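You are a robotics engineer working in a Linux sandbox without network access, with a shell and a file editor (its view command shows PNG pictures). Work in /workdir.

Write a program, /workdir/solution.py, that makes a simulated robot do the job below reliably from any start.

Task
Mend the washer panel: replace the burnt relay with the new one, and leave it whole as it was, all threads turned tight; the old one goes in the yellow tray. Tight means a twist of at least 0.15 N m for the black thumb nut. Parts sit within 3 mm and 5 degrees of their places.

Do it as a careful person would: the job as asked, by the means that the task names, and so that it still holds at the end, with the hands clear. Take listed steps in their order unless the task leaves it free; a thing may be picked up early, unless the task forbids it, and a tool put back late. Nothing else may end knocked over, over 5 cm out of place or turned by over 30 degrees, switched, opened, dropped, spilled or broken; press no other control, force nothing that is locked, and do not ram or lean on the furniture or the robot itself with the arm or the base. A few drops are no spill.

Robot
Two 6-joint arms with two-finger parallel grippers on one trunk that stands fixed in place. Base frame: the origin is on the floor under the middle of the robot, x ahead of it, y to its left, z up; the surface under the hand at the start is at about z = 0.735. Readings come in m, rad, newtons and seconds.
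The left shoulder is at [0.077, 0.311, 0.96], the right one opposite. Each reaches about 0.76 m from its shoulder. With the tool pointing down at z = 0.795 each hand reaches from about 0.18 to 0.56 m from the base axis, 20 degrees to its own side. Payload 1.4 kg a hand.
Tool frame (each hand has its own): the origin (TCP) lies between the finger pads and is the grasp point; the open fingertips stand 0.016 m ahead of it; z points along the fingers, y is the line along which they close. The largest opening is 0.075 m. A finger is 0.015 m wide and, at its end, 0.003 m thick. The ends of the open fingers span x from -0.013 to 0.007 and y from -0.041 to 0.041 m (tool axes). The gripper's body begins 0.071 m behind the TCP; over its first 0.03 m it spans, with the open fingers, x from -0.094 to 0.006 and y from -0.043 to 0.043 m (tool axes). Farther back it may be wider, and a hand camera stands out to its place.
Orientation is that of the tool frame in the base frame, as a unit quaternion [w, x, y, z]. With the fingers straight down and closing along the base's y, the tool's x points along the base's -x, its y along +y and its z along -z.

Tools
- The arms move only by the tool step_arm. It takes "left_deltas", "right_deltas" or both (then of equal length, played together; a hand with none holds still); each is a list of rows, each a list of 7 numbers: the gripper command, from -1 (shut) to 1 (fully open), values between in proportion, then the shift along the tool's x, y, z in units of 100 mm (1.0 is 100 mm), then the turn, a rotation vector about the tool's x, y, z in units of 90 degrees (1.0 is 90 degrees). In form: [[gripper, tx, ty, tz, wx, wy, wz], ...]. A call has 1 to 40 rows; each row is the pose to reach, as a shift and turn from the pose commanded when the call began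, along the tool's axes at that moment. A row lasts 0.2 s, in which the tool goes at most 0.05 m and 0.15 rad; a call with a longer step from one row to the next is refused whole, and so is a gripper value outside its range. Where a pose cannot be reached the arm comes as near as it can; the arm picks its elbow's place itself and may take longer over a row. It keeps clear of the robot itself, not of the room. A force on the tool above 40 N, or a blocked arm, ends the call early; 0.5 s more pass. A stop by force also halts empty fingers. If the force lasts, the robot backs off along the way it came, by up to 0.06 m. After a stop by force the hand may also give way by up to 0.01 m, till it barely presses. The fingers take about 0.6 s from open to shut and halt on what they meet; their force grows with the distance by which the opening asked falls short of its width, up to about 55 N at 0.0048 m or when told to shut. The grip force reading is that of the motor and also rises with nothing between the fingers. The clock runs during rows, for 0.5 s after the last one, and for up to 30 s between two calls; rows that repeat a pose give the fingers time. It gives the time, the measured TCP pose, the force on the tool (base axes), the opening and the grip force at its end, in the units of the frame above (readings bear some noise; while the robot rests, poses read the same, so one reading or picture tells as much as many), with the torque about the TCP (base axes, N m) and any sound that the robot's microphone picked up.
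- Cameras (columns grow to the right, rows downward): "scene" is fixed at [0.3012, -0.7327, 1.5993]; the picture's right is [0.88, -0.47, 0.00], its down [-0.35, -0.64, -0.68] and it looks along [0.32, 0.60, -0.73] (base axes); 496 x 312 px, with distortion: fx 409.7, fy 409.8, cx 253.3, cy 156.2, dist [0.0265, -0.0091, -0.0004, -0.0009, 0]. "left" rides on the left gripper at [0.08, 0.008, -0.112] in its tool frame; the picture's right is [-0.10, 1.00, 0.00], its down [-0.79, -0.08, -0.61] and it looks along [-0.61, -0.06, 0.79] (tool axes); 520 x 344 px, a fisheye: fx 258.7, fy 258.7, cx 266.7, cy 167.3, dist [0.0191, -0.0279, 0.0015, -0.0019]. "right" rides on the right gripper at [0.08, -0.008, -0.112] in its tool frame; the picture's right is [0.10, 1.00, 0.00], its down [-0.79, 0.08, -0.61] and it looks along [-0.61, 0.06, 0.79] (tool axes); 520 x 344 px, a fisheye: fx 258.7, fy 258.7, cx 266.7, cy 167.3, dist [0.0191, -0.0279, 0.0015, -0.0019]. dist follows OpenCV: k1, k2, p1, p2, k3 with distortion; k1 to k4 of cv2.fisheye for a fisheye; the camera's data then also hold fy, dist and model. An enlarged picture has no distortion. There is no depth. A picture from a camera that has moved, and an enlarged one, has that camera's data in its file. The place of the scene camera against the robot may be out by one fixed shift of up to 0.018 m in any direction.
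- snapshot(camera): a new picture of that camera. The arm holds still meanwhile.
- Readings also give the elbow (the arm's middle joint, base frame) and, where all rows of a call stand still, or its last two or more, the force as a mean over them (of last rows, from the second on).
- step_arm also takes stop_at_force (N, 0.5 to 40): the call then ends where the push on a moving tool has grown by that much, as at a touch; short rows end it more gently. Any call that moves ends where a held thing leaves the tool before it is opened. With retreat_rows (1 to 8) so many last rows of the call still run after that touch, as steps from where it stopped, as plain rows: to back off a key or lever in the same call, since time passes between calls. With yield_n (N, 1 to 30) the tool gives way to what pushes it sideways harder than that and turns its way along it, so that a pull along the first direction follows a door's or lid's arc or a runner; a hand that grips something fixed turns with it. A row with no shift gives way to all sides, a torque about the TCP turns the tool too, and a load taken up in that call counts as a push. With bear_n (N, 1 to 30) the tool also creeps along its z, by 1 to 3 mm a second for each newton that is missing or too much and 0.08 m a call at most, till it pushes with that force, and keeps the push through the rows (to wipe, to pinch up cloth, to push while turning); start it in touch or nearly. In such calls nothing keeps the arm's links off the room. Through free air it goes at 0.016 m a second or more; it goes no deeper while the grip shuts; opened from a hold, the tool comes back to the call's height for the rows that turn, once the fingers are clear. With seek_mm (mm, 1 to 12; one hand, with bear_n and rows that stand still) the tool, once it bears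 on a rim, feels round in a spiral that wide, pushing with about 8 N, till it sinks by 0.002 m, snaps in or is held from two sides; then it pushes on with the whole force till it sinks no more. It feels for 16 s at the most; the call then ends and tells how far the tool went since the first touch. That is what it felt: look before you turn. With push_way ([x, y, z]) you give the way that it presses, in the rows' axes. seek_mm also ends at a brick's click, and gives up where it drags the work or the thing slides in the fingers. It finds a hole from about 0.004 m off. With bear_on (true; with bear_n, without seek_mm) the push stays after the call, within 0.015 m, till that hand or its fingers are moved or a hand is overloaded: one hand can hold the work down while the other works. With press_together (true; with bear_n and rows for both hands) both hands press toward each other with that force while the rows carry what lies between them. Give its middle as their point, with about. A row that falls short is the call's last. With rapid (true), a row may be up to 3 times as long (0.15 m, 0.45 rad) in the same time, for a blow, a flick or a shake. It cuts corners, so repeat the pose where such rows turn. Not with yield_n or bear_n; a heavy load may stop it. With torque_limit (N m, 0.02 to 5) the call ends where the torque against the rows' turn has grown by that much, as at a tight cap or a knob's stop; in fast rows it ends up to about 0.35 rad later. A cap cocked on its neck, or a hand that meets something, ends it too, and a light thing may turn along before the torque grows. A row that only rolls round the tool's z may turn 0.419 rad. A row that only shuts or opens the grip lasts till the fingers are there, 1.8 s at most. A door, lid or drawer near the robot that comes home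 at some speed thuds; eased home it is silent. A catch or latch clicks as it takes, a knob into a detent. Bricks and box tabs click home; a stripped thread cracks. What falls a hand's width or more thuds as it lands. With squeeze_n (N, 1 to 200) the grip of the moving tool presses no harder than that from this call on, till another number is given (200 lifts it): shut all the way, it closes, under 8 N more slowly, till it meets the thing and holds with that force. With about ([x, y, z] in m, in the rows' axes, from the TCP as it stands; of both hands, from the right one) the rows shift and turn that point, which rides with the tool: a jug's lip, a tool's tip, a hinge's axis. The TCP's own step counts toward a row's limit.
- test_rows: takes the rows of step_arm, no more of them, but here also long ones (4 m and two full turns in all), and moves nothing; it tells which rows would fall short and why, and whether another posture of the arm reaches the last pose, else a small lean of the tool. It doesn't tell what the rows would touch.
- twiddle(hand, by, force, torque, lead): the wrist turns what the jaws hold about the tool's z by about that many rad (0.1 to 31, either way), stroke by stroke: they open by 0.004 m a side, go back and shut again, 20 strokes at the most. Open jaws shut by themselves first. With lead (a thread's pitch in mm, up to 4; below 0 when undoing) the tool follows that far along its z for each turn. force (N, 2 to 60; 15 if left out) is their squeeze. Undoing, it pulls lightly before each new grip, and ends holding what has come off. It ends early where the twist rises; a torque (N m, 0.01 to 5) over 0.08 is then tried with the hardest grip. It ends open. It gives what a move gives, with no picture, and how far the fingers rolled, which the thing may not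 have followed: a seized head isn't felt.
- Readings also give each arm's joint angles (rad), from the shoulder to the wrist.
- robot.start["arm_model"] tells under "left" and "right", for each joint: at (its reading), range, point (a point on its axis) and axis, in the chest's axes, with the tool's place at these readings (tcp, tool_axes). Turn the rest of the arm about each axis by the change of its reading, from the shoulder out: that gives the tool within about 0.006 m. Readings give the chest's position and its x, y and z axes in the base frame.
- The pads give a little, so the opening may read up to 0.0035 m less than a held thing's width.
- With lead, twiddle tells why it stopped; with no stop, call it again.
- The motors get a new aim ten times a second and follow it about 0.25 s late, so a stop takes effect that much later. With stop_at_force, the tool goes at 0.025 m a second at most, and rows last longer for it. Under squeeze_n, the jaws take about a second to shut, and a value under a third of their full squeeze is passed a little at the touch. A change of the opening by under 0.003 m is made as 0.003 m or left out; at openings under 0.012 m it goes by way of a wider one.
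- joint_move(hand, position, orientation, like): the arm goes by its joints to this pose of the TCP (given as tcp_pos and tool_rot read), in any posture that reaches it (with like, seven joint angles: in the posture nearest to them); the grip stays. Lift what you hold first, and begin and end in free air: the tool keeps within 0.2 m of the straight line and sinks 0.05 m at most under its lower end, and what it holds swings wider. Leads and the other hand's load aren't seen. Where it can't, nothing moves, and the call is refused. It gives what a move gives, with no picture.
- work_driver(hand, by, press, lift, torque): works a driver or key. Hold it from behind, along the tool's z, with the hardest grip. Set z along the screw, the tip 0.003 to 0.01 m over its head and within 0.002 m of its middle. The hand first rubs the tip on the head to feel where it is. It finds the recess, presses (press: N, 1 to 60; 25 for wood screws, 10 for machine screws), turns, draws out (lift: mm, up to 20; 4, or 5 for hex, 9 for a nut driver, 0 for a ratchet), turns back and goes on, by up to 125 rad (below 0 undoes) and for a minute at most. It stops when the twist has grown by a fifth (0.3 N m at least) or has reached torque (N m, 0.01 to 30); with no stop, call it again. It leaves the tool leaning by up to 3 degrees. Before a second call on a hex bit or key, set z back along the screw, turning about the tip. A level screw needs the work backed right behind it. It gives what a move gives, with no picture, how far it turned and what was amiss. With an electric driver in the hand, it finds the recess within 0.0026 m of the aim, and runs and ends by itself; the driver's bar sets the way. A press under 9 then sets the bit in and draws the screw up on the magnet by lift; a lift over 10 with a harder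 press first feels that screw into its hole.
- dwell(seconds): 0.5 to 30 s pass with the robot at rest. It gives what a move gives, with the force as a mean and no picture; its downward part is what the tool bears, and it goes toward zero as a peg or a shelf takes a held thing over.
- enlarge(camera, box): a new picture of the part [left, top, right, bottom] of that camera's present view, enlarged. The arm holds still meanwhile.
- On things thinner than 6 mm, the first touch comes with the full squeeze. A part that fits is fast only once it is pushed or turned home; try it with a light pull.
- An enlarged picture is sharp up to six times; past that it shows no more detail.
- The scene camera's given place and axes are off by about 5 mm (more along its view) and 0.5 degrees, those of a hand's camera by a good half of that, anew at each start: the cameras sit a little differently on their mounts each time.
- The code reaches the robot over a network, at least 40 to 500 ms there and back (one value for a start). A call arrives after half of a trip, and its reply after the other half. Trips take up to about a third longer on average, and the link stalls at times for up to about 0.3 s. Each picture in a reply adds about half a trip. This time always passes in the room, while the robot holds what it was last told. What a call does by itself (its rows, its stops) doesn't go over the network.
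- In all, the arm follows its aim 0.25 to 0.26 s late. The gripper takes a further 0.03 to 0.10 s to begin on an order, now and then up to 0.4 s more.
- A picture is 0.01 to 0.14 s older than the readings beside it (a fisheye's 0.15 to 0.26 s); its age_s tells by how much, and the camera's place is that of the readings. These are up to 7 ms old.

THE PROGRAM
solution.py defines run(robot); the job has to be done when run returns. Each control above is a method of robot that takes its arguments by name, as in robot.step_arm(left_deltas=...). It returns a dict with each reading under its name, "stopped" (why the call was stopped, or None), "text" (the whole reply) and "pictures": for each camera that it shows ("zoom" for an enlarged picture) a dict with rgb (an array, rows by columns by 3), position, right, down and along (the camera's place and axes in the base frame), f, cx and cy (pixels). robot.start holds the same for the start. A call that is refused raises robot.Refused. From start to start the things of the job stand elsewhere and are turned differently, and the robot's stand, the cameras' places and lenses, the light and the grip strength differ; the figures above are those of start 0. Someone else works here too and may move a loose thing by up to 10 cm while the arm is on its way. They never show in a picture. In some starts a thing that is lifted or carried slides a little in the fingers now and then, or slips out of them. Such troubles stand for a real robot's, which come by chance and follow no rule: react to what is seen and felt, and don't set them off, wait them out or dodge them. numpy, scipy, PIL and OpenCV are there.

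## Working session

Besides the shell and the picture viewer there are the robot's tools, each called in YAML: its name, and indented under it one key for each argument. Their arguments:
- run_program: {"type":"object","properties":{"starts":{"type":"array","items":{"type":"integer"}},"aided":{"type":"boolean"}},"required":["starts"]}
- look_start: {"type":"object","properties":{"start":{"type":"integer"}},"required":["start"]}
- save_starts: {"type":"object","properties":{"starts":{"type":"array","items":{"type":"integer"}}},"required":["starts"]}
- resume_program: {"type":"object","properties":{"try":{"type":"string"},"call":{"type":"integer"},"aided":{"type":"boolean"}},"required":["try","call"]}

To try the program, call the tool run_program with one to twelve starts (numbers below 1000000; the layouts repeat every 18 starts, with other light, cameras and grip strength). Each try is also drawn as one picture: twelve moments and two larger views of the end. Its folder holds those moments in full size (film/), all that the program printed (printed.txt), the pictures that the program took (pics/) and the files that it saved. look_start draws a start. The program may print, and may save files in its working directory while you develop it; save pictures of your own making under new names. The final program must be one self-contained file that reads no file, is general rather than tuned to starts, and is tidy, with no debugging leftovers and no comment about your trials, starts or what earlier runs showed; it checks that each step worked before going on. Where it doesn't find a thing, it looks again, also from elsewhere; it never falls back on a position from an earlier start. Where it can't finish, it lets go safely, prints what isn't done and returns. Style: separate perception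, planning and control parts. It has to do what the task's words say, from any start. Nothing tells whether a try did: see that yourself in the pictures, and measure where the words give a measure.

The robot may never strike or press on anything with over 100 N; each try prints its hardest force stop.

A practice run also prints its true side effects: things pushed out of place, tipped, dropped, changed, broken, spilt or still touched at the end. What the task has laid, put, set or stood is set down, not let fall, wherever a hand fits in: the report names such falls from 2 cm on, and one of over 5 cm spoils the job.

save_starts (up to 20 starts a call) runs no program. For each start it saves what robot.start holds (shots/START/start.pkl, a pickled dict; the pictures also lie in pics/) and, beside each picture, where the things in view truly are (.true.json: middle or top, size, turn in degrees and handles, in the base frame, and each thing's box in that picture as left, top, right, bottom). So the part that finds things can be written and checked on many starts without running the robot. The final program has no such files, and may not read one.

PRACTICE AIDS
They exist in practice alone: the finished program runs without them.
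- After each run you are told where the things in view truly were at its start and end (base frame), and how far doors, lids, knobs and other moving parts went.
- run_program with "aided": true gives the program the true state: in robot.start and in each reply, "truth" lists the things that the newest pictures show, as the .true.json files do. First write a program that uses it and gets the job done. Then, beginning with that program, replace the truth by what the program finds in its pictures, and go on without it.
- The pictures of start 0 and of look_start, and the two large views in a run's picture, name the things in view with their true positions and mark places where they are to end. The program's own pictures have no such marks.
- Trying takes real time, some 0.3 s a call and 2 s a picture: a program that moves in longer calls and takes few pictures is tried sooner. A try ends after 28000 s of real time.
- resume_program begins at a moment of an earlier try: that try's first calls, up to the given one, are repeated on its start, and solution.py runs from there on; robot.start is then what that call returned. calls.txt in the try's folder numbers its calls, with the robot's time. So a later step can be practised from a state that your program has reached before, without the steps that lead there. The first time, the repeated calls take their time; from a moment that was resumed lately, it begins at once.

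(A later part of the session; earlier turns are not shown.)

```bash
    uv=pic.pixels(carry(board,np.stack([X,Y,np.full_like(X,z)],-1)/1000)).astype(np.float32)
    im=cv2.remap(np.ascontiguousarray(pic.rgb[...,::-1]).astype(np.uint8),uv[...,0],uv[...,1],cv2.INTER_CUBIC)
    if grid:
        ov=im.copy()
        gy=range(int(np.ceil(yr[0]/grid))*grid,int(yr[1])+1,grid);gx=range(int(np.ceil(xr[0]/grid))*grid,int(xr[1])+1,grid)
        for y in gy: c=int(round((yr[1]-y)*ppm));cv2.line(ov,(c,0),(c,im.shape[0]),(255,0,255),1)
        for x in gx: c=int(round((xr[1]-x)*ppm));cv2.line(ov,(0,c),(im.shape[1],c),(255,0,255),1)
        im=cv2.addWeighted(im,0.7,ov,0.3,0)
        for y in gy: cv2.putText(im,str(y),(int(round((yr[1]-y)*ppm))+1,10),0,0.35,(0,255,255),1)
        for x in gx: cv2.putText(im,str(x),(0,int(round((xr[1]-x)*ppm))-1),0,0.35,(0,255,255),1)
    return im
def tiles(ims,cols,path='/tmp/m.png'):
    h=max(i.shape[0] for i in ims);w=max(i.shape[1] for i in ims);ims=[np.pad(i,((0,h-i.shape[0]),(0,w-i.shape[1]),(0,0))) for i in ims]
    while len(ims)%cols: ims.append(ims[0]*0)
    cv2.imwrite(path,np.vstack([np.hstack(ims[i:i+cols]) for i in range(0,len(ims),cols)]))
E
cat > /tmp/e.py <<'E'
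import sys;sys.path.insert(0,'/workdir/dev')
from core import *
class R:
    def enlarge(s,camera,box):
        d=dict(s.start['pictures'][camera]);K=np.array([[d['f'],0,d['cx']],[0,d['fy'],d['cy']],[0,0,1]]);f=780;K2=np.array([[f,0,260],[0,f,260],[0,0,1.]])
        m=cv2.fisheye.initUndistortRectifyMap(K,np.array(d['dist']),np.eye(3),K2,(520,520),cv2.CV_32F)
        d.update(rgb=cv2.remap(d['rgb'],*m,cv2.INTER_CUBIC),f=f,cx=260,cy=260);return {'pictures':{'zoom':d}}
D=[]
for s in range(18):
    r=R();r.start=pickle.load(open(f'shots/{s}/start.pkl','rb'))
    for h in('left','right'):
        a=Arm(r,h);m=a.mount
        if Scene().mount_camera(a): D.append(gap(inverse(m)@a.mount,np.eye(4))*1000)
D=np.array(D);print(len(D),D.mean(0),D.std(0))
E
python3 /tmp/e.py | tail -40
```

```text
   mount left 194 0.82 [ 0.6   1.64  2.24 -0.43 -0.02  1.96]
   mount right 204 0.84 [-5.09 -1.12  3.79 -0.17 -0.03  0.24]
   mount left 198 0.84 [-4.71  0.91  0.99 -0.41 -0.02  0.82]
   mount right 182 0.77 [-0.4   0.96 -2.15 -0.17 -0.01  1.49]
   mount left 202 0.88 [ 2.78  0.89 -5.49  0.22 -0.02 -1.07]
   mount right 172 0.74 [ 3.31 -3.29 -1.45  0.03 -0.02  0.65]
   mount left 165 0.69 [-3.84 -2.9   1.54 -0.21 -0.02  1.64]
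   mount right 175 0.73 [-1.41  1.67  5.55 -0.34 -0.02 -0.07]
   mount left 192 0.82 [ 1.81 -3.19 -0.48  0.33 -0.02 -0.4 ]
   mount right 189 0.79 [-3.3  -1.78  3.02 -0.65 -0.    3.23]
   mount left 181 0.77 [-0.32 -1.85 -2.4   0.15 -0.01  0.51]
   mount right 213 0.89 [-3.92  0.51  1.6   0.34 -0.02 -1.09]
   mount left 197 0.84 [ 0.56  1.38 -1.62  0.03 -0.02 -0.2 ]
   mount right 192 0.82 [-3.08 -1.5  -2.63  0.34 -0.01 -1.32]
   mount left 180 0.77 [-0.13 -0.51 -1.24  0.36 -0.01 -1.82]
   mount right 182 0.78 [-1.74 -0.46 -2.62  1.06 -0.02 -4.55]
   mount left 208 0.91 [ 4.46  0.84 -2.38  0.   -0.02  0.15]
   mount right 209 0.87 [-5.83  0.01  3.34  0.85 -0.02 -3.02]
   mount left 127 0.56 [ 5.42  0.09 -6.42 -0.52 -0.01  2.95]
   mount right 183 0.8 [ 2.45 -0.55 -1.72  0.38 -0.02 -1.56]
   mount left 195 0.82 [-4.32 -2.88  6.87  0.05 -0.01  1.74]
   mount right 188 0.8 [-5.74  3.28 -0.99 -0.31 -0.01  1.19]
   mount left 202 0.83 [-3.97 -1.66  6.58  0.42 -0.02 -1.27]
   mount right 198 0.85 [ 0.97  1.72 -1.44  0.28 -0.01 -1.43]
   mount left 149 0.64 [ 0.49 -0.44 -0.56  0.38 -0.01 -0.53]
   mount right 188 0.8 [-1.12 -1.16  0.02  0.41 -0.02 -1.73]
   mount left 177 0.74 [-0.87 -0.15  2.19  0.35 -0.01 -1.77]
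   mount right 213 0.9 [-0.4  -0.8   1.54  0.58 -0.02 -1.79]
   mount left 193 0.81 [-3.08  0.27  0.17  0.08 -0.02 -0.  ]
   mount right 204 0.86 [ 0.41  1.59  0.5   0.53 -0.02 -2.23]
   mount left 206 0.87 [-2.26 -0.39 -0.73  0.69 -0.01 -1.24]
   mount right 149 0.66 [ 4.33  0.86 -6.77  0.41 -0.02 -1.99]
   mount left 126 0.55 [ 2.92  1.36 -4.63  0.35 -0.   -2.57]
   mount right 171 0.73 [ 2.19 -0.89 -1.38  0.6  -0.02 -2.74]
   mount left 166 0.71 [ 2.8   0.76 -1.21  0.98 -0.   -3.2 ]
   mount right 191 0.81 [ 0.35 -0.83 -0.14  0.55 -0.01 -2.55]
34 [-0.8239 -0.2662  0.0751  0.2265 -0.0152 -0.7048] [2.871  1.546  2.9542 0.3997 0.0058 1.6807]
```

```bash
cd /workdir; ls; ls src dev tools runs; wc -l src/* dev/*; cat src/a_head.py src/b_shapes.py
```

```text
dev
pics
runs
shots
solution.py
src
start0
tools
dev:
__pycache__
ba.py
core.py
ctl.py
fit.py
kin.py
model.py
vis.py

runs:
002_start2
003_start2
004_start1
004_start2
005_start2
006_start9
007_start2

src:
a_head.py
b_shapes.py
c_edges.py
d_scene.py
e_model.py
g_arm.py

tools:
mont.py
     95 src/a_head.py
     77 src/b_shapes.py
    184 src/c_edges.py
     97 src/d_scene.py
    103 src/e_model.py
    150 src/g_arm.py
      0 dev/__pycache__
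     39 dev/ba.py
     65 dev/core.py
     63 dev/ctl.py
    156 dev/fit.py
     43 dev/kin.py
     21 dev/model.py
     32 dev/vis.py
   1125 total
"""Mend the washer panel: take it apart, swap the relay and put it together again.

Places are in the kit board's frame: the origin lies on the bench under the middle of the
panel, x points away from the robot, y to its left and z up. The hand cameras give each
hand's true pose in that frame by matching the edges of a shape model of the kit.
"""
import copy

import cv2
import numpy as np
from scipy.ndimage import gaussian_filter1d
from scipy.spatial import ConvexHull
from scipy.spatial.transform import Rotation

MM = 0.001
DEG = np.pi / 180
UP = np.array([0.0, 0.0, 1.0])


class Trouble(Exception):
    """A step did not work."""


# ======================================================================================
# Geometry
# ======================================================================================

def rotation(vector):
    return Rotation.from_rotvec(vector).as_matrix()


def turn_of(matrix):
    return Rotation.from_matrix(matrix).as_rotvec()


def pose(matrix=None, place=None):
    T = np.eye(4)
    if matrix is not None:
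        T[:3, :3] = matrix
    if place is not None:
        T[:3, 3] = place
    return T


def inverse(T):
    return pose(T[:3, :3].T, -T[:3, :3].T @ T[:3, 3])


def carry(T, points):
    return np.asarray(points) @ T[:3, :3].T + T[:3, 3]


def twist(x):
    return pose(rotation(x[3:]), x[:3])


def upright(place, yaw=0.0):
    return pose(rotation(UP * yaw), place)


def shifted(T, by):
    return pose(T[:3, :3], T[:3, 3] + by)


def nudged(T, x):
    """T moved by x[:3] and turned about its own origin by x[3:], both in the outer axes."""
    return pose(rotation(x[3:]) @ T[:3, :3], T[:3, 3] + x[:3])


def gap(target, T):
    """The nudge that takes T to the target."""
    return np.r_[target[:3, 3] - T[:3, 3], turn_of(target[:3, :3] @ T[:3, :3].T)]


def yaw_of(T):
    return np.arctan2(T[1, 0] - T[0, 1], T[0, 0] + T[1, 1])


def tilt_of(T):
    return np.arccos(np.clip(T[2, 2], -1, 1))


def wrap(angle, period=2 * np.pi):
    return (angle + period / 2) % period - period / 2


def skew(v):
    return np.array([[0, -v[2], v[1]], [v[2], 0, -v[0]], [-v[1], v[0], 0]])


def squared(matrix):
    u, _, vt = np.linalg.svd(matrix)
    return u @ vt


# ======================================================================================
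# Shapes of the kit and the gripper (mm)
# ======================================================================================

class Solid:
    """A convex lump of one colour. The edges of a dull one are not matched."""

    def __init__(self, corners, colour, dull=False, name=''):
        self.points = np.array(corners, float) * MM
        self.colour = np.array(colour, float)
        self.dull = dull
        self.name = name
        hull = ConvexHull(self.points)
        planes, face = np.unique(np.round(hull.equations, 7) + 0.0, axis=0, return_inverse=True)
        self.normals, self.offsets = planes[:, :3], planes[:, 3]
        self.edges = np.array([
            [*np.delete(triangle, k), face[i], face[j]]
            for i, triangle in enumerate(hull.simplices)
            for k, j in enumerate(hull.neighbors[i])
            if i < j and self.normals[face[i]] @ self.normals[face[j]] < 0.9999])
        self.crease = (self.normals[self.edges[:, 2]] * self.normals[self.edges[:, 3]]).sum(1) < 0.8

    def moved(self, T):
        other = copy.copy(self)
        other.points = carry(T, self.points)
        other.normals = self.normals @ T[:3, :3].T
        other.offsets = self.offsets - other.normals @ T[:3, 3]
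        return other


def placed(solids, T):
    return [solid.moved(T) for solid in solids]


def box(xs, ys, zs, colour, **more):
    return Solid([(x, y, z) for x in xs for y in ys for z in zs], colour, **more)


def drum(x, y, rings, colour, sides=32, **more):
    angles = np.arange(sides) * 2 * np.pi / sides
    return Solid([(x + r * np.cos(a), y + r * np.sin(a), z) for r, z in rings for a in angles], colour, **more)


MAT = (125, 132, 150)
BLACK = (35, 35, 38)
BROWN = (150, 108, 72)
STEEL = (190, 193, 198)

BOARD = [box((-80, 80), (-335, 335), (0, 8), (130, 95, 60), dull=True),
         box((-79, 79), (-334, 334), (8, 9), (140, 175, 215), name='board'),
         box((-25, 25), (200, 260), (9, 15), (235, 175, 200), name='pad'),
         box((-76, -60), (175, 285), (9, 9.2), (225, 225, 220), name='label'),
         *[box((-20, 20), (136 * s, 150 * s), (9, 17), BROWN, name='end') for s in (-1, 1)],
         *[box((30 * r, 42 * r), (90 * s, 130 * s), (9, 17), BROWN, name='blk') for r in (-1, 1) for s in (-1, 1)]]
HOUSING = [box((-29, 29), (-135, 135), (9, 21), (35, 42, 52), name='housing')]
FASCIA = [box((-29, 29), (-135, 135), (0, 24), (235, 237, 238), name='fascia'),
          box((-4, 20), (-25, 9), (24, 24.2), (45, 42, 45), name='display'),
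          *[drum(-15, y, [(4.5, 24), (4.5, 24.5)], (125, 155, 200), name='btn') for y in (40, 25, 10, -5, -20)],
          drum(-15, -35, [(4.5, 24), (4.5, 24.5)], (205, 55, 50), name='red')]
NUT = [drum(0, 0, [(12.4, 5), (12.4, 13), (10.5, 14)], BLACK, name='nut'), drum(0, 0, [(8, 0), (8, 5)], BLACK, name='collar')]
KNOB = [drum(0, 0, [(16, 0), (16, 17), (15, 18)], STEEL, name='knob')]

FINGER_TIP = [(6.1, 0, 15.7), (6.1, 2, 15.7), (6.5, 0, 14.7), (6.5, 2.7, 14.7), (-5.5, 0, 16), (-5.5, 2, 16),
              (6, 0.3, -9), (4.7, 7.9, -9), (-29.7, 0.8, -9), (-29.7, 5, -9)]
FINGER_ROOT = [(6, 0.3, -9), (4.7, 7.9, -9), (-29.7, 0.8, -9), (-29.7, 5, -9),
               (6, 3, -52), (6, 30, -52), (-72, 3, -52), (-72, 20, -52)]
FINGERS = {side: [Solid([(x, side * y, z) for x, y, z in corners], BLACK, dull=dull)
                  for corners, dull in ((FINGER_TIP, False), (FINGER_ROOT, True))] for side in (-1, 1)}
PALM = box((-94, 10), (-75, 75), (-110, -50), BLACK, dull=True)


def gripper(opening):
    """The gripper's solids in the tool's frame."""
    return [PALM] + [solid.moved(pose(None, [0, side * opening / 2, 0]))
                     for side, solids in FINGERS.items() for solid in solids]

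wc: dev/__pycache__: Is a directory
```

```bash
cd /workdir; cat src/c_edges.py src/d_scene.py
```

```text
# ======================================================================================
# Perception: matching shapes to pictures (all in the camera's frame)
# ======================================================================================

class Picture:
    """An enlarged, hence undistorted, picture."""

    def __init__(self, data):
        self.rgb = data['rgb'].astype(np.float32)
        self.f = data['f']
        self.centre = np.array([data['cx'], data['cy']])
        self.size = np.array(self.rgb.shape[1::-1])
        self.camera = camera_pose(data)

    def pixels(self, points):
        return points[..., :2] / points[..., 2:] * self.f + self.centre

    def rays(self, pixels):
        return np.c_[(pixels - self.centre) / self.f, np.ones(len(pixels))]

    def colours(self, pixels):
        pixels = pixels.astype(np.float32)
        return cv2.remap(self.rgb, pixels[..., 0], pixels[..., 1], cv2.INTER_LINEAR,
                         borderMode=cv2.BORDER_REPLICATE)


def camera_pose(data):
    return pose(squared(np.array([data['right'], data['down'], data['along']]).T), data['position'])


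def cast(solids, rays):
    """Depth, index of the solid (-1 for none) and face normal that each ray meets."""
    depth, which, normal = np.full(len(rays), np.inf), np.full(len(rays), -1), np.zeros((len(rays), 3))
    for i, solid in enumerate(solids):
        z = solid.points[:, 2:]
        if z.max() < 0.01:
            continue
        near = np.arange(len(rays))
        if z.min() > 0.01:
            seen = solid.points[:, :2] / z
            near = near[((rays[:, :2] >= seen.min(0)) & (rays[:, :2] <= seen.max(0))).all(1)]
        if not len(near):
            continue
        slope = rays[near] @ solid.normals.T
        t = -solid.offsets / np.where(np.abs(slope) < 1e-12, 1e-12, slope)
        entries = np.where(slope < 0, t, -np.inf)
        face, entry = entries.argmax(1), entries.max(1)
        hit = (entry <= np.where(slope < 0, np.inf, t).min(1)) & (entry > 0) & (entry < depth[near])
        near = near[hit]
        depth[near], which[near], normal[near] = entry[hit], i, solid.normals[face[hit]]
    return depth, which, normal


def shade(solids, which, normal, up):
    colours = np.array([solid.colour for solid in solids] + [MAT])
    return colours[which] * np.where(which < 0, 1, 0.68 + 0.32 * (normal @ up))[:, None]


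def outline(picture, solids, others, up, step=7.0):
    """Points on the solids' visible edges, their normals in the picture and the colour step there."""
    points, ways, owner, eid = [np.zeros((0, 3))], [np.zeros((0, 3))], [np.zeros(0, int)], [np.zeros(0, int)]
    for i, solid in enumerate(solids):
        if solid.dull:
            continue
        front = solid.offsets[solid.edges[:, 2:]] > 0
        shown = (front[:, 0] != front[:, 1]) | (front[:, 0] & solid.crease)
        a, b = solid.points[solid.edges[shown, 0]], solid.points[solid.edges[shown, 1]]
        if not len(a):
            continue
        length = np.linalg.norm(b - a, axis=1) * picture.f / np.maximum((a[:, 2] + b[:, 2]) / 2, 0.12)
        ends = np.cumsum(length)
        marks = np.arange(step / 2, ends[-1], step)
        k = np.searchsorted(ends, marks)
        points.append(b[k] + (a - b)[k] * ((ends[k] - marks) / length[k])[:, None])
        ways.append((b - a)[k])
        owner.append(np.full(len(k), i))
        eid.append(np.flatnonzero(shown)[k])
    points, ways, owner, eid = np.vstack(points), np.vstack(ways), np.concatenate(owner), np.concatenate(eid)
    pixels = picture.pixels(points)
    keep = (points[:, 2] > 0.04) & ((pixels > 4) & (pixels < picture.size - 5)).all(1)
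    points, ways, owner, pixels, eid = points[keep], ways[keep], owner[keep], pixels[keep], eid[keep]
    along = ways[:, :2] - points[:, :2] / points[:, 2:] * ways[:, 2:]
    normals = along[:, ::-1] * [-1, 1] / (np.linalg.norm(along, axis=1)[:, None] + 1e-12)
    probes = pixels + np.array([-2.5, -0.15, 0.15, 2.5])[:, None, None] * normals
    everything = solids + others
    depth, which, faces = cast(everything, picture.rays(probes.reshape(-1, 2)))
    colour = shade(everything, which, faces, up).reshape(4, -1, 3)
    behind = depth.reshape(4, -1)[1:3] - points[:, 2]
    seen = ((which.reshape(4, -1)[1:3] == owner) & (behind < MM)).any(0) & (behind.min(0) > -MM)
    steps = np.linalg.norm(np.diff(colour, axis=0), axis=2)
    keep = seen & (steps[0] < 25) & (steps[1] > 40) & (steps[2] < 25)
    outline.last = dict(own=owner[keep], eid=eid[keep])
    return points[keep], normals[keep], (colour[2] - colour[1])[keep]


def find_edges(picture, pixels, normals, jumps, reach):
    """How far along each normal the expected colour step lies, and how well it shows (0 to 1)."""
    offsets = np.arange(-reach - 4, reach + 4.1)
    line = pixels[:, None] + offsets[None, :, None] * normals[:, None]
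    aside = (normals[:, ::-1] * [1, -1])[:, None]
    profile = sum(picture.colours(line + k * aside) for k in range(-2, 3)) / 5
    slope = gaussian_filter1d(profile, 1.1, axis=1, order=1)[:, 3:-3]
    offsets = offsets[4:-4]
    size = np.linalg.norm(jumps, axis=1)[:, None]
    rise = np.einsum('nrc,nc->nr', slope, jumps / size)
    before, here, after = rise[:, :-2], rise[:, 1:-1], rise[:, 2:]
    likeness = here / (np.linalg.norm(slope[:, 1:-1], axis=2) + 1e-6)
    strength = np.clip(here / (0.12 * size), 0, 1)
    peak = (here >= before) & (here > after) & (likeness > 0.55) & (here > 2) & (strength > 0.25)
    score = peak * strength * likeness * np.exp(-0.5 * (offsets / reach) ** 2)
    best = np.arange(len(pixels)), score.argmax(1)
    a, b, c = before[best], here[best], after[best]
    found = score[best] > 0
    distance = offsets[best[1]] + 0.5 * (a - c) / np.minimum(a - 2 * b + c, -1e-6)
    return distance * found, strength[best] * found


class Match:
    """A fitted pose; count edge points, a share of all that should show, agree with it."""

    def __init__(self, T, count=0, share=0.0, spread=None):
        self.pose, self.count, self.share, self.spread = T, count, share, spread


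def fit_shape(pictures, solids, T, others, up, freedom, reaches=(10, 6, 3, 3), pivot=None, step=7.0):
    """Refine the pose T of a shape. Freedom is how far it may stray along and about the pivot's axes."""
    pivot = np.eye(4) if pivot is None else pivot
    prior, moved = np.diag(1 / np.array(freedom, float) ** 2), np.zeros(6)
    for reach in reaches:
        shape, frame, rows = placed(solids, T), T @ pivot, []
        fit_shape.last = []
        for picture in pictures:
            points, normals, jumps = outline(picture, shape, others, up, step)
            if not len(points):
                continue
            span = max(3, round(reach * (picture.f / pictures[0].f) ** 0.7))
            distance, weight = find_edges(picture, picture.pixels(points), normals, jumps, span)
            pull = np.c_[normals, -(normals * points[:, :2]).sum(1) / points[:, 2]] * (picture.f / points[:, 2:])
            rows.append(np.c_[pull @ frame[:3, :3], np.cross(points - frame[:3, 3], pull) @ frame[:3, :3],
                              distance, weight, np.full(len(points), span)])
            fit_shape.last.append(dict(outline.last, X=points, g=pull, d=distance, q=weight, pic=picture, T=T, jump=jumps))
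        if not rows:
            return Match(T)
        rows = np.vstack(rows)
        J, (distance, weight, span) = rows[:, :6], rows[:, 6:].T
        change = np.zeros(6)
        for width in np.geomspace(0.6, 0.15, 8):
            trust = 0.4 * weight / (1 + ((distance - J @ change) / np.maximum(width * span, 0.7)) ** 2) ** 2
            information = J.T @ (J * trust[:, None]) + prior
            change = np.linalg.solve(information, J.T @ (trust * distance) - prior @ moved)
        moved += change
        T = frame @ twist(change) @ inverse(pivot)
    good = (weight > 0) & (np.abs(distance - J @ change) < 1.3)
    return Match(T, int(good.sum()), float(good.mean()), np.linalg.inv(information))


def sweep(picture, solids, T, others, up, frame, ranges, keep=1, blur=2.5, step=12.0):
    """Try a grid of shifts and turns in the given frame; the poses whose edges match best."""
    points, normals, jumps = outline(picture, placed(solids, T), others, up, step)
    if not len(points):
        return [T]
    soft = cv2.GaussianBlur(picture.rgb, (0, 0), blur)
    slopes = np.concatenate([cv2.Sobel(soft, -1, 1, 0), cv2.Sobel(soft, -1, 0, 1)], 2) / 8
    slopes /= np.linalg.norm(slopes, axis=2, keepdims=True) + 3
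    jumps = jumps / np.linalg.norm(jumps, axis=1)[:, None]
    wanted = np.c_[normals[:, :1] * jumps, normals[:, 1:] * jumps].astype(np.float32)
    cells = np.stack(np.meshgrid(*[np.arange(np.size(r)) for r in ranges], indexing='ij'), -1).reshape(-1, 6)
    grid = np.stack([np.atleast_1d(r)[c] for r, c in zip(ranges, cells.T)], 1).astype(float)
    local, scores = carry(inverse(frame), points), []
    for part in np.array_split(grid, len(grid) // 500 + 1):
        tried = carry(frame, local @ rotation(part[:, 3:]).transpose(0, 2, 1) + part[:, None, :3])
        pixels = np.rint(picture.pixels(tried)).astype(int)
        inside = ((pixels >= 0) & (pixels < picture.size)).all(2)
        pixels = np.clip(pixels, 0, picture.size - 1)
        agreement = np.einsum('knc,nc->kn', slopes[pixels[..., 1], pixels[..., 0]], wanted)
        scores.append((np.maximum(agreement, 0) ** 2 * inside).mean(1))
    scores, poses = np.concatenate(scores), []
    for _ in range(keep):
        best = scores.argmax()
        poses.append(frame @ twist(grid[best]) @ inverse(frame) @ T)
        scores[np.abs(cells - cells[best]).max(1) <= 2] = -1
    return poses


# ======================================================================================
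# Perception: what is where
# ======================================================================================

class Part:
    """A loose thing. Its pose is in the board's frame, or in the tool's while a hand holds it."""

    def __init__(self, name, solids, home):
        self.name, self.solids, self.home = name, solids, home
        self.pose, self.hand, self.sure = home, None, True

    def where(self):
        return self.hand.tool @ self.pose if self.hand else self.pose


class View:
    """Pictures from one pose of a hand camera."""

    def __init__(self, arm, pictures):
        self.arm, self.pictures = arm, pictures

    @property
    def board(self):
        """The board's frame in the camera's."""
        return self.arm.mount @ inverse(self.arm.tool)


class Scene:
    def __init__(self):
        self.housing = Part('housing', HOUSING, pose())
        self.fascia = Part('fascia', FASCIA, upright([0, 0, 21 * MM]))
        self.knob = Part('knob', KNOB, upright([0, -66 * MM, 45 * MM]))
        self.nuts = [Part(f'{name} nut', NUT, upright([0, y * MM, 45 * MM])) for name, y in (('left', 122), ('right', -122))]
        self.parts = [self.housing, self.fascia, self.knob, *self.nuts]

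    def backdrop(self, view, without=()):
        """All solids but those of some parts, in the camera's frame."""
        board, arm = view.board, view.arm
        solids = placed(gripper(arm.opening), arm.mount) + placed(BOARD, board)
        for part in self.parts:
            if part not in without and part.pose is not None:
                solids += placed(part.solids, board @ part.where())
        return solids

    def look(self, arm, aim=None, halves=(150, 75)):
        """Take pictures about a place (else the fingertips) and learn from them where the hand is."""
        aim = carry(arm.mount, [0, 0, 0.016]) if aim is None else carry(arm.mount @ inverse(arm.tool), aim)
        view = View(arm, [arm.picture(aim, half) for half in halves])
        return view if self.place_hand(view) else None

    def place_hand(self, view):
        arm, board = view.arm, view.board
        steady = [part for part in self.parts if part.sure and not part.hand and part.pose is not None and part.solids is not KNOB]
        marks = BOARD + [solid for part in steady for solid in placed(part.solids, part.pose)]
        others = self.backdrop(view, steady)
        del others[5:5 + len(BOARD)]
        up, tool = board[:3, 2], arm.tool
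        place, turn = arm.calibration.doubt()
        best = Match(board)
        for wide in (False, True):
            guesses = [board]
            if wide or place > 3 * MM or turn > 0.02:
                tilt, roll = np.arange(-9, 9.1, 0.75) * DEG, np.arange(-8, 8.1, 2) * DEG
                guesses = sweep(view.pictures[0], marks, board, others, up, pose(None, [0, 0.03, -0.06]),
                                [0, 0, 0, tilt, tilt, roll], keep=4)
                guesses = [fit_shape(view.pictures[:1], marks, guess, others, up, [0.02] * 3 + [0.1] * 3,
                                     (16, 10, 6), tool, 10).pose for guess in guesses]
                freedom = [0.01] * 3 + [0.05] * 3
            else:
                freedom = [3 * place] * 3 + [3 * turn] * 3
            for guess in guesses:
                match = fit_shape(view.pictures, marks, guess, others, up, freedom, (7, 4, 3, 3), tool)
                if match.share > best.share:
                    best, self.last = match, fit_shape.last
            if best.share > 0.6 and best.count > 100:
                break
        else:
            print('   lost', best.count, best.share)
            return False
        seen = inverse(best.pose) @ arm.mount
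        print(f'   look {arm.side} n={best.count} share={best.share:.2f} surprise', (gap(seen, tool) * 1000).round(1), (np.sqrt(np.diag(best.spread)) * 1000).round(2))
        axes = np.kron(np.eye(2), seen[:3, :3])
        arm.calibration.learn(seen, axes @ best.spread @ axes.T)
        return True

    def mount_camera(self, arm):
        """Find the fingers in the picture, to know just where the camera sits on the hand."""
        picture = arm.picture(carry(arm.mount, [0, 0, 0]), 85)
        solids, shifts = gripper(arm.opening), np.arange(-9, 9.1, 1) * MM
        guess = sweep(picture, solids, arm.mount, [], UP, pose(), [shifts, shifts, shifts[::2], 0, 0, 0], step=5)[0]
        match = fit_shape([picture], solids, guess, [], UP, [0.005] * 3 + [0.002, 0.0005, 0.004], step=3)
        print('   mount', arm.side, match.count, round(match.share, 2), (gap(inverse(arm.mount) @ match.pose, np.eye(4)) * 1000).round(2))
        if match.share > 0.6:
            arm.mount = match.pose
        return match.share > 0.6
```

```bash
cd /workdir; cat src/e_model.py src/g_arm.py; cat dev/core.py; cat solution.py
```

```text
# ======================================================================================
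# Planning: arm kinematics and their calibration
# ======================================================================================

JOINTS = [0, 1, 3, 4, 5, 6]          # the six that move, among the seven read


class Chain:
    """The arm as its motors read it, in the robot's base frame."""

    def __init__(self, start, side):
        model, chest = start['arm_model'][side], np.array(start['chest position'])
        self.rest = np.array(model['at'])[JOINTS]
        self.limits = np.array(model['range'])[JOINTS]
        self.points = np.array(model['point'])[JOINTS] + chest
        axes = np.array(model['axis'])[JOINTS]
        self.axes = axes / np.linalg.norm(axes, axis=1)[:, None]
        self.skews = [skew(axis) for axis in self.axes]
        self.tool = pose(squared(np.array(model['tool_axes']).T), np.array(model['tcp']) + chest)

    def forward(self, q):
        """The tool's pose and the Jacobian."""
        R, t, points, axes = np.eye(3), np.zeros(3), [], []
        for point, axis, K, angle in zip(self.points, self.axes, self.skews, q - self.rest):
            points.append(R @ point + t)
            axes.append(R @ axis)
            turn = np.eye(3) + np.sin(angle) * K + (1 - np.cos(angle)) * K @ K
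            t = t + R @ (point - turn @ point)
            R = R @ turn
        T, axes = pose(R, t) @ self.tool, np.array(axes)
        return T, np.vstack([np.cross(axes, T[:3, 3] - np.array(points)).T, axes.T])


def solve_joints(forward, target, q):
    """Joint angles near q that give the target pose, or None."""
    q = np.array(q, float)
    for _ in range(25):
        T, J = forward(q)
        error = gap(target, T)
        if np.abs(error).max() < 1e-5:
            return q
        change = np.linalg.solve(J.T @ J + 1e-6 * np.eye(6), J.T @ error)
        q += change * min(1, 0.4 / np.abs(change).max())
    return None


class Calibration:
    """Kalman filter for where the tool truly is in the board's frame.

    The state holds the joints' offsets, the shift and turn of the arm's foot, the play of
    each joint, and a local remainder that is forgotten as the arm moves on.
    """
    OFFSET, FOOT, PLAY, LOCAL = (slice(6 * k, 6 * k + 6) for k in range(4))
    LOCAL_SPREAD = np.array([0.8 * MM] * 3 + [0.004] * 3)
    PLAY_WIDTH = np.array([0.004, 0.002, 0.002, 0.002, 0.002, 0.002])

    def __init__(self, chain, base, q):
        self.chain, self.base, self.q = chain, base, q
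        self.slack = np.zeros(6)
        self.state = np.zeros(24)
        self.state[self.PLAY] = [-0.003, 0, 0, 0, -0.001, -0.001]
        self.spread = np.diag(np.r_[[0.02, 0.02, 0.02, 0.05, 0.05, 0.06], [0.015] * 3, [0.01, 0.01, 0.03],
                                    [0.002] * 6, self.LOCAL_SPREAD] ** 2)

    def follow(self, q):
        """Take note that the motors have gone to q."""
        self.slack = np.clip(self.slack + (q - self.q) / self.PLAY_WIDTH, -1, 1)
        kept = np.ones(24)
        kept[self.LOCAL] = np.exp(-np.linalg.norm((q - self.q) * [3, 3, 3, 2, 2, 1]))
        self.state *= kept
        self.spread *= np.outer(kept, kept)
        self.spread[self.LOCAL, self.LOCAL] += np.diag(self.LOCAL_SPREAD ** 2 * (1.02 - kept[-1] ** 2))
        self.q = q

    def forward(self, q):
        x = self.state
        T, J = self.chain.forward(q + x[self.OFFSET] + x[self.PLAY] * self.slack)
        base = twist(x[self.FOOT]) @ self.base
        return nudged(base @ T, x[self.LOCAL]), np.vstack([base[:3, :3] @ J[:3], base[:3, :3] @ J[3:]])

    def _sensitivity(self):
        T, J = self.forward(self.q)
        foot = np.eye(6)
        foot[:3, 3:] = -skew(T[:3, 3])
        return T, np.hstack([J, foot, J * self.slack, np.eye(6)])

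    def doubt(self):
        """How far off the tool's place and its turn may be."""
        _, H = self._sensitivity()
        variance = np.diag(H @ self.spread @ H.T)
        return np.sqrt(variance[:3].max()), np.sqrt(variance[3:].max())

    def learn(self, seen, spread):
        """Take in a seen tool pose with its covariance, in the board's axes."""
        before = self.state.copy()
        for _ in range(3):
            T, H = self._sensitivity()
            gain = self.spread @ H.T @ np.linalg.inv(H @ self.spread @ H.T + spread)
            self.state = before + gain @ (gap(seen, T) + H @ (self.state - before))
        self.spread -= gain @ H @ self.spread
        self.spread = (self.spread + self.spread.T) / 2


# ======================================================================================
# Control: one arm
# ======================================================================================

FULL_OPENING = 0.075
STIFFNESS = np.array([80.0, 80.0, 80.0, 10.0, 10.0, 10.0])       # N m per rad of each joint


class Arm:
    """Moves by joint commands that make up for the joints' friction and softness."""

    def __init__(self, robot, side):
        self.robot, self.side = robot, side
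        self.chain = Chain(robot.start, side)
        self.calibration = None
        self.friction = np.array([0.006, 0.026, 0.016, 0.010, 0.011, 0.011])     # rad of command
        self.width = FULL_OPENING
        self.read(robot.start)
        self.command = self.q.copy()
        self.camera_data = robot.start['pictures'][side]
        self.mount = inverse(camera_pose(self.camera_data)) @ self.chain.forward(self.q)[0]

    def read(self, reply):
        q = np.array(reply[f'{self.side}_joint angles'])[JOINTS]
        T, J = self.chain.forward(q)
        miss = np.array(reply[f'{self.side}_tcp_pos']) - T[:3, 3]
        self.q = q + J[:3].T @ np.linalg.solve(J[:3] @ J[:3].T + 0.02 * np.eye(3), miss)
        self.opening = reply[f'{self.side}_opening']
        self.force = np.array(reply.get(f'{self.side}_mean force', reply[f'{self.side}_ft_force']))
        self.torque = np.array(reply[f'{self.side}_torque'])
        self.reply = reply
        if self.calibration:
            self.calibration.follow(self.q)

    @property
    def tool(self):
        return self.calibration.forward(self.q)[0]

    def joints_for(self, target, near=None):
        q = solve_joints(self.calibration.forward, target, self.q if near is None else near)
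        if q is None or not self.within_limits(q, 0.03):
            raise Trouble(f'the {self.side} hand cannot reach {target[:3, 3].round(3)}')
        return q

    def within_limits(self, q, margin):
        low, high = self.chain.limits.T
        return bool((q > low + margin).all() and (q < high - margin).all() and q[2] > 0.3 + margin)

    def play(self, commands, widths=None, **options):
        """Send joint commands as rows, adding rows where a step would be too long."""
        widths = [self.width] * len(commands) if widths is None else widths
        low, high = self.chain.limits.T
        low = np.maximum(low + 0.005, [-9, -9, 0.3, -9, -9, -9])
        steps, last = [], self.command
        for q, width in zip(commands, widths):
            q = np.clip(q, low, high - 0.005)
            move = gap(self.chain.forward(q)[0], self.chain.forward(last)[0])
            count = int(max(np.linalg.norm(move[:3]) / 0.044, np.linalg.norm(move[3:]) / 0.14)) + 1
            steps += [(last + (q - last) * (k + 1) / count, width) for k in range(count)]
            last = q
        for first in range(0, len(steps), 40):
            origin, rows = inverse(self.chain.forward(self.command)[0]), []
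            for q, width in steps[first:first + 40]:
                row = origin @ self.chain.forward(q)[0]
                rows.append([float(v) for v in (np.clip(2 * width / FULL_OPENING - 1, -1, 1), *row[:3, 3] * 10,
                                                *turn_of(row[:3, :3]) / (np.pi / 2))])
            reply = self.robot.step_arm(**{f'{self.side}_deltas': rows}, **options)
            self.command, self.width = q, width
            self.read(reply)
            if reply['stopped']:
                print('   STOPPED', reply['stopped'])

    def lead(self, path, start=None):
        """Commands that run ahead of a joint path by the friction of the joints that move."""
        moves = np.diff([self.q if start is None else start, *path], axis=0)
        return np.array(path) + self.friction * np.clip(moves / 0.0004, -1, 1)

    def follow(self, path, **options):
        """Go along a joint path and come to rest at its end with the motors relaxed."""
        before, commands = self.q, self.lead(path)
        end, ahead = path[-1], commands[-1] - path[-1]
        self.play([*commands, commands[-1], commands[-1], end + 0.3 * ahead], **options)
        sliding = (np.abs(ahead) > 0.99 * self.friction) & (np.abs(end - before) > 0.02)
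        self.friction += 0.2 * sliding * np.clip((end - self.q) * np.sign(ahead), -0.005, 0.005)

    def swing(self, q, pace=0.03):
        """Go straight in joint space, easing in and out."""
        move = gap(self.chain.forward(q)[0], self.chain.forward(self.q)[0])
        count = int(1.5 * max(np.linalg.norm(move[:3]) / pace, np.abs(q - self.q).max() / (3 * pace))) + 2
        self.follow([self.q + (q - self.q) * s for s in eased(count)])

    def line(self, target, pace=0.01):
        """The joint path of a straight move of the tool."""
        here = self.tool
        move = gap(target, here)
        count = int(1.5 * max(np.linalg.norm(move[:3]) / pace, np.linalg.norm(move[3:]) / (4 * pace))) + 2
        path = [self.q]
        for s in eased(count):
            path.append(self.joints_for(nudged(here, move * s), path[-1]))
        return path[1:]

    def glide(self, target, pace=0.01):
        self.follow(self.line(target, pace))

    def trim(self, target, point, tolerance, height=1.5 * MM, tries=8):
        """Bring a point of the tool to its place in the target by short pushes on single joints."""
        goal, boost = carry(target, point), np.zeros(6)
        for _ in range(tries):
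            T, J = self.calibration.forward(self.q)
            J = np.vstack([J[:3] - skew(T[:3, :3] @ point) @ J[3:], J[3:]])
            error = np.r_[goal - carry(T, point), gap(target, T)[3:]]
            flat, turn = np.linalg.norm(error[:2]), np.linalg.norm(error[3:])
            if flat < tolerance and abs(error[2]) < height and turn < 0.025:
                return True
            coarse = flat > 3 * MM or abs(error[2]) > height or turn > 0.025
            used = np.array([coarse] * 3 + [True] * 3)
            weight = np.array([1, 1, 0.7 * coarse, 0.05, 0.05, 0.05])
            A = J * weight[:, None] * used
            wanted = np.linalg.solve(A.T @ A + 0.02 ** 2 * np.eye(6), A.T @ (error * weight))
            way = np.sign(wanted) * (np.abs(wanted) > [0.002, 0.002, 0.003, 0.0009, 0.0012, 0.004])
            before, push = self.q, np.abs(way) * wanted + way * (self.friction + boost)
            self.play([before + push * s for s in (0.6, 1, 1, 1, 0.3)])
            stuck = (way != 0) & ((self.q - before) * way < 0.3 * np.abs(wanted))
            boost = np.where(stuck, boost + 0.002, 0.0)
        return False

    def set_width(self, width, squeeze=None, rows=3):
        options = {} if squeeze is None else {'squeeze_n': squeeze}
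        self.play([self.command] * rows, [width] * rows, **options)

    def bearing(self, q, force, point, torque=(0, 0, 0)):
        """How far the commands must lie beyond q for the tool to exert a force at a point of its own."""
        T, J = self.calibration.forward(q)
        return J.T @ np.r_[force, np.cross(T[:3, :3] @ point, force) + torque] / STIFFNESS

    def picture(self, aim, half):
        """An enlarged picture about a point in the camera's frame; half is its half width in px."""
        data = self.camera_data
        off = np.hypot(aim[0], aim[1]) + 1e-9
        centre = np.array([data['cx'], data['cy']]) + data['f'] * np.arctan2(off, aim[2]) * aim[:2] / off
        centre = np.clip(centre, half, np.array(data['rgb'].shape[1::-1]) - half)
        frame = [int(v) for v in (*(centre - half), *(centre + half))]
        return Picture(self.robot.enlarge(camera=self.side, box=frame)['pictures']['zoom'])


def eased(count):
    s = np.arange(1, count + 1) / count
    return s * s * (3 - 2 * s)


import glob,pickle,time,sys,os
for _f in sorted(glob.glob('/workdir/src/[a-z]_*.py')):
    exec(compile(open(_f).read(),_f,'exec'))
np.set_printoptions(precision=4,suppress=True,linewidth=170)
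class Spy:
    """counts calls and logs replies"""
    def __init__(s,robot,n=0): s._r=robot;s.start=robot.start;s.Refused=robot.Refused;s.n=n;s.log=[];s.arms={}
    def __getattr__(s,k):
        f=getattr(s._r,k)
        def g(**kw):
            r=f(**kw);s.n+=1
            ex={a:b for a,b in r.items() if not (a.startswith(('left_','right_','chest')) or a in('text','pictures','time_s','stopped','truth') or 'joints allow' in a or 'times; it has' in a)}
            if ex or r['stopped']: print(f'   [{s.n}] {k}:',r['stopped'],ex)
            e=dict(n=s.n,kind=k,kw=kw,r={a:b for a,b in r.items() if a!='text'})
            if k=='enlarge' and kw['camera'] in s.arms:
                a=s.arms[kw['camera']];e.update(q=a.q,qc=a.command,opening=a.opening,mount=a.mount,tool=a.tool if a.calibration else None)
            s.log.append(e)
            return r
        return g
def checkpoint(spy,name,state):
    rs=[(a,a.robot,a.reply) for a in spy.arms.values()]
    for a,_,_ in rs: a.robot=None;a.reply=None
    pickle.dump((spy.n,spy.arms,state),open(f'ck_{name}.pkl','wb'))
    for a,r,p in rs: a.robot=r;a.reply=p
    print(f'== checkpoint {name} at call {spy.n}')
def restore(robot,path):
    n,arms,state=pickle.load(open(path,'rb'))
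    spy=Spy(robot,n);spy.arms=arms
    for a in arms.values(): a.robot=spy
    return spy,arms,state
def save(spy): pickle.dump(spy.log,open('log.pkl','wb'))
def truth(robot,name): return [t for t in robot.start['truth'] if t['name']==name]
def tool_at(place,yaw,lean,point=(0,0,0.016)):
    R=rotation(UP*yaw)@rotation([0,-lean,0])@np.diag([-1.,1,-1])
    return pose(R,np.array(place)-R@point)
def draw(pic,infos,scale=2):
    im=cv2.resize(pic.rgb[...,::-1].astype(np.uint8),None,fx=scale,fy=scale,interpolation=cv2.INTER_CUBIC)
    for o in infos:
        if o['pic'] is not pic: continue
        for uv,d,q in zip(pic.pixels(o['X']),o['d'],o['q']):
            c=(0,255,0) if q>0 and abs(d)<1.3 else (0,0,255) if q>0 else (255,0,255)
            cv2.circle(im,tuple(int(round(((a+.5)*scale-.5)*16)) for a in uv),int(8*scale+4),c,-1,cv2.LINE_AA,4)
    return im
def render(pic,solids,up):
    u,v=np.meshgrid(np.arange(pic.size[0]),np.arange(pic.size[1]))
    _,w,n=cast(solids,pic.rays(np.c_[u.ravel(),v.ravel()]))
    return shade(solids,w,n,up).reshape(*u.shape,3)[...,::-1].astype(np.uint8)
def ortho(pic,board,z,xr,yr,ppm=4,grid=10):
    ys=np.arange(yr[1],yr[0],-1/ppm);xs=np.arange(xr[1],xr[0],-1/ppm)
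    Y,X=np.meshgrid(ys,xs)
    uv=pic.pixels(carry(board,np.stack([X,Y,np.full_like(X,z)],-1)/1000)).astype(np.float32)
    im=cv2.remap(np.ascontiguousarray(pic.rgb[...,::-1]).astype(np.uint8),uv[...,0],uv[...,1],cv2.INTER_CUBIC)
    if grid:
        ov=im.copy()
        gy=range(int(np.ceil(yr[0]/grid))*grid,int(yr[1])+1,grid);gx=range(int(np.ceil(xr[0]/grid))*grid,int(xr[1])+1,grid)
        for y in gy: c=int(round((yr[1]-y)*ppm));cv2.line(ov,(c,0),(c,im.shape[0]),(255,0,255),1)
        for x in gx: c=int(round((xr[1]-x)*ppm));cv2.line(ov,(0,c),(im.shape[1],c),(255,0,255),1)
        im=cv2.addWeighted(im,0.7,ov,0.3,0)
        for y in gy: cv2.putText(im,str(y),(int(round((yr[1]-y)*ppm))+1,10),0,0.35,(0,255,255),1)
        for x in gx: cv2.putText(im,str(x),(0,int(round((xr[1]-x)*ppm))-1),0,0.35,(0,255,255),1)
    return im
def tiles(ims,cols,path='/tmp/m.png'):
    h=max(i.shape[0] for i in ims);w=max(i.shape[1] for i in ims);ims=[np.pad(i,((0,h-i.shape[0]),(0,w-i.shape[1]),(0,0))) for i in ims]
    while len(ims)%cols: ims.append(ims[0]*0)
    cv2.imwrite(path,np.vstack([np.hstack(ims[i:i+cols]) for i in range(0,len(ims),cols)]))
import sys
sys.path.insert(0,'/workdir/dev')
from ctl import *
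from vis import campose,project
def run(robot):
  try:
    A={h:Arm(robot,h) for h in('left','right')}
    rng=np.random.default_rng(1)
    a=A['right'];b=A['left']
    sc=robot.start['pictures']['scene']
    b.go(pose(tool_rot(0),[0.27,0.42,0.97]))
    p=np.array([0.40,-0.25,0.86]);d=p-sc['position'];az=np.arctan2(d[1],d[0])
    for yaw,w in((az-np.pi/2,0),(az-np.pi/2,0.075),(az,0.075),(az,0.02),(az,0)):
        a.go(pose(tool_rot(yaw),p),hold=3);a.setgrip(w,6);print(a.open,a.gf)
        u=project(sc,campose(sc),a.T[:3,3]+[0,0,0.015])
        r=robot.enlarge(camera='scene',box=[int(u[0]-42),int(u[1]-26),int(u[0]+42),int(u[1]+26)])
        LOG.append(dict(kind='pic',h='scene',tag='side',pic=r['pictures']['zoom'],T=a.T,q=a.q,qc=a.qc,open=a.open))
    a.go(pose(tool_rot(0.3),[0.36,-0.2,0.84]),hold=3)
    for w in(0,0.01,0.025,0.05,0.075):
        a.setgrip(w,6);print(a.open,a.gf);a.zoom([186,70,346,230],'fing');a.zoom([116,20,416,320],'fingw')
    a.go(pose(tool_rot(0.3),[0.48,-0.2,0.86]),hold=3)
    band=np.array([7,28,19,11,11,11])*1e-3
    for i in range(70):
        q=a.q.copy();s=rng.choice([-1,1],6);amp=band*rng.uniform(0.6,1.3,6)+rng.uniform(0,0.008,6)
        if i%2: amp[1:3]*=0
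        a.play([q+s*amp*0.5,q+s*amp,q+s*amp,q+s*amp,q+s*amp,q+s*amp*0.4,q+s*amp*0.2],tag='pulse')
  finally: save(robot)
```

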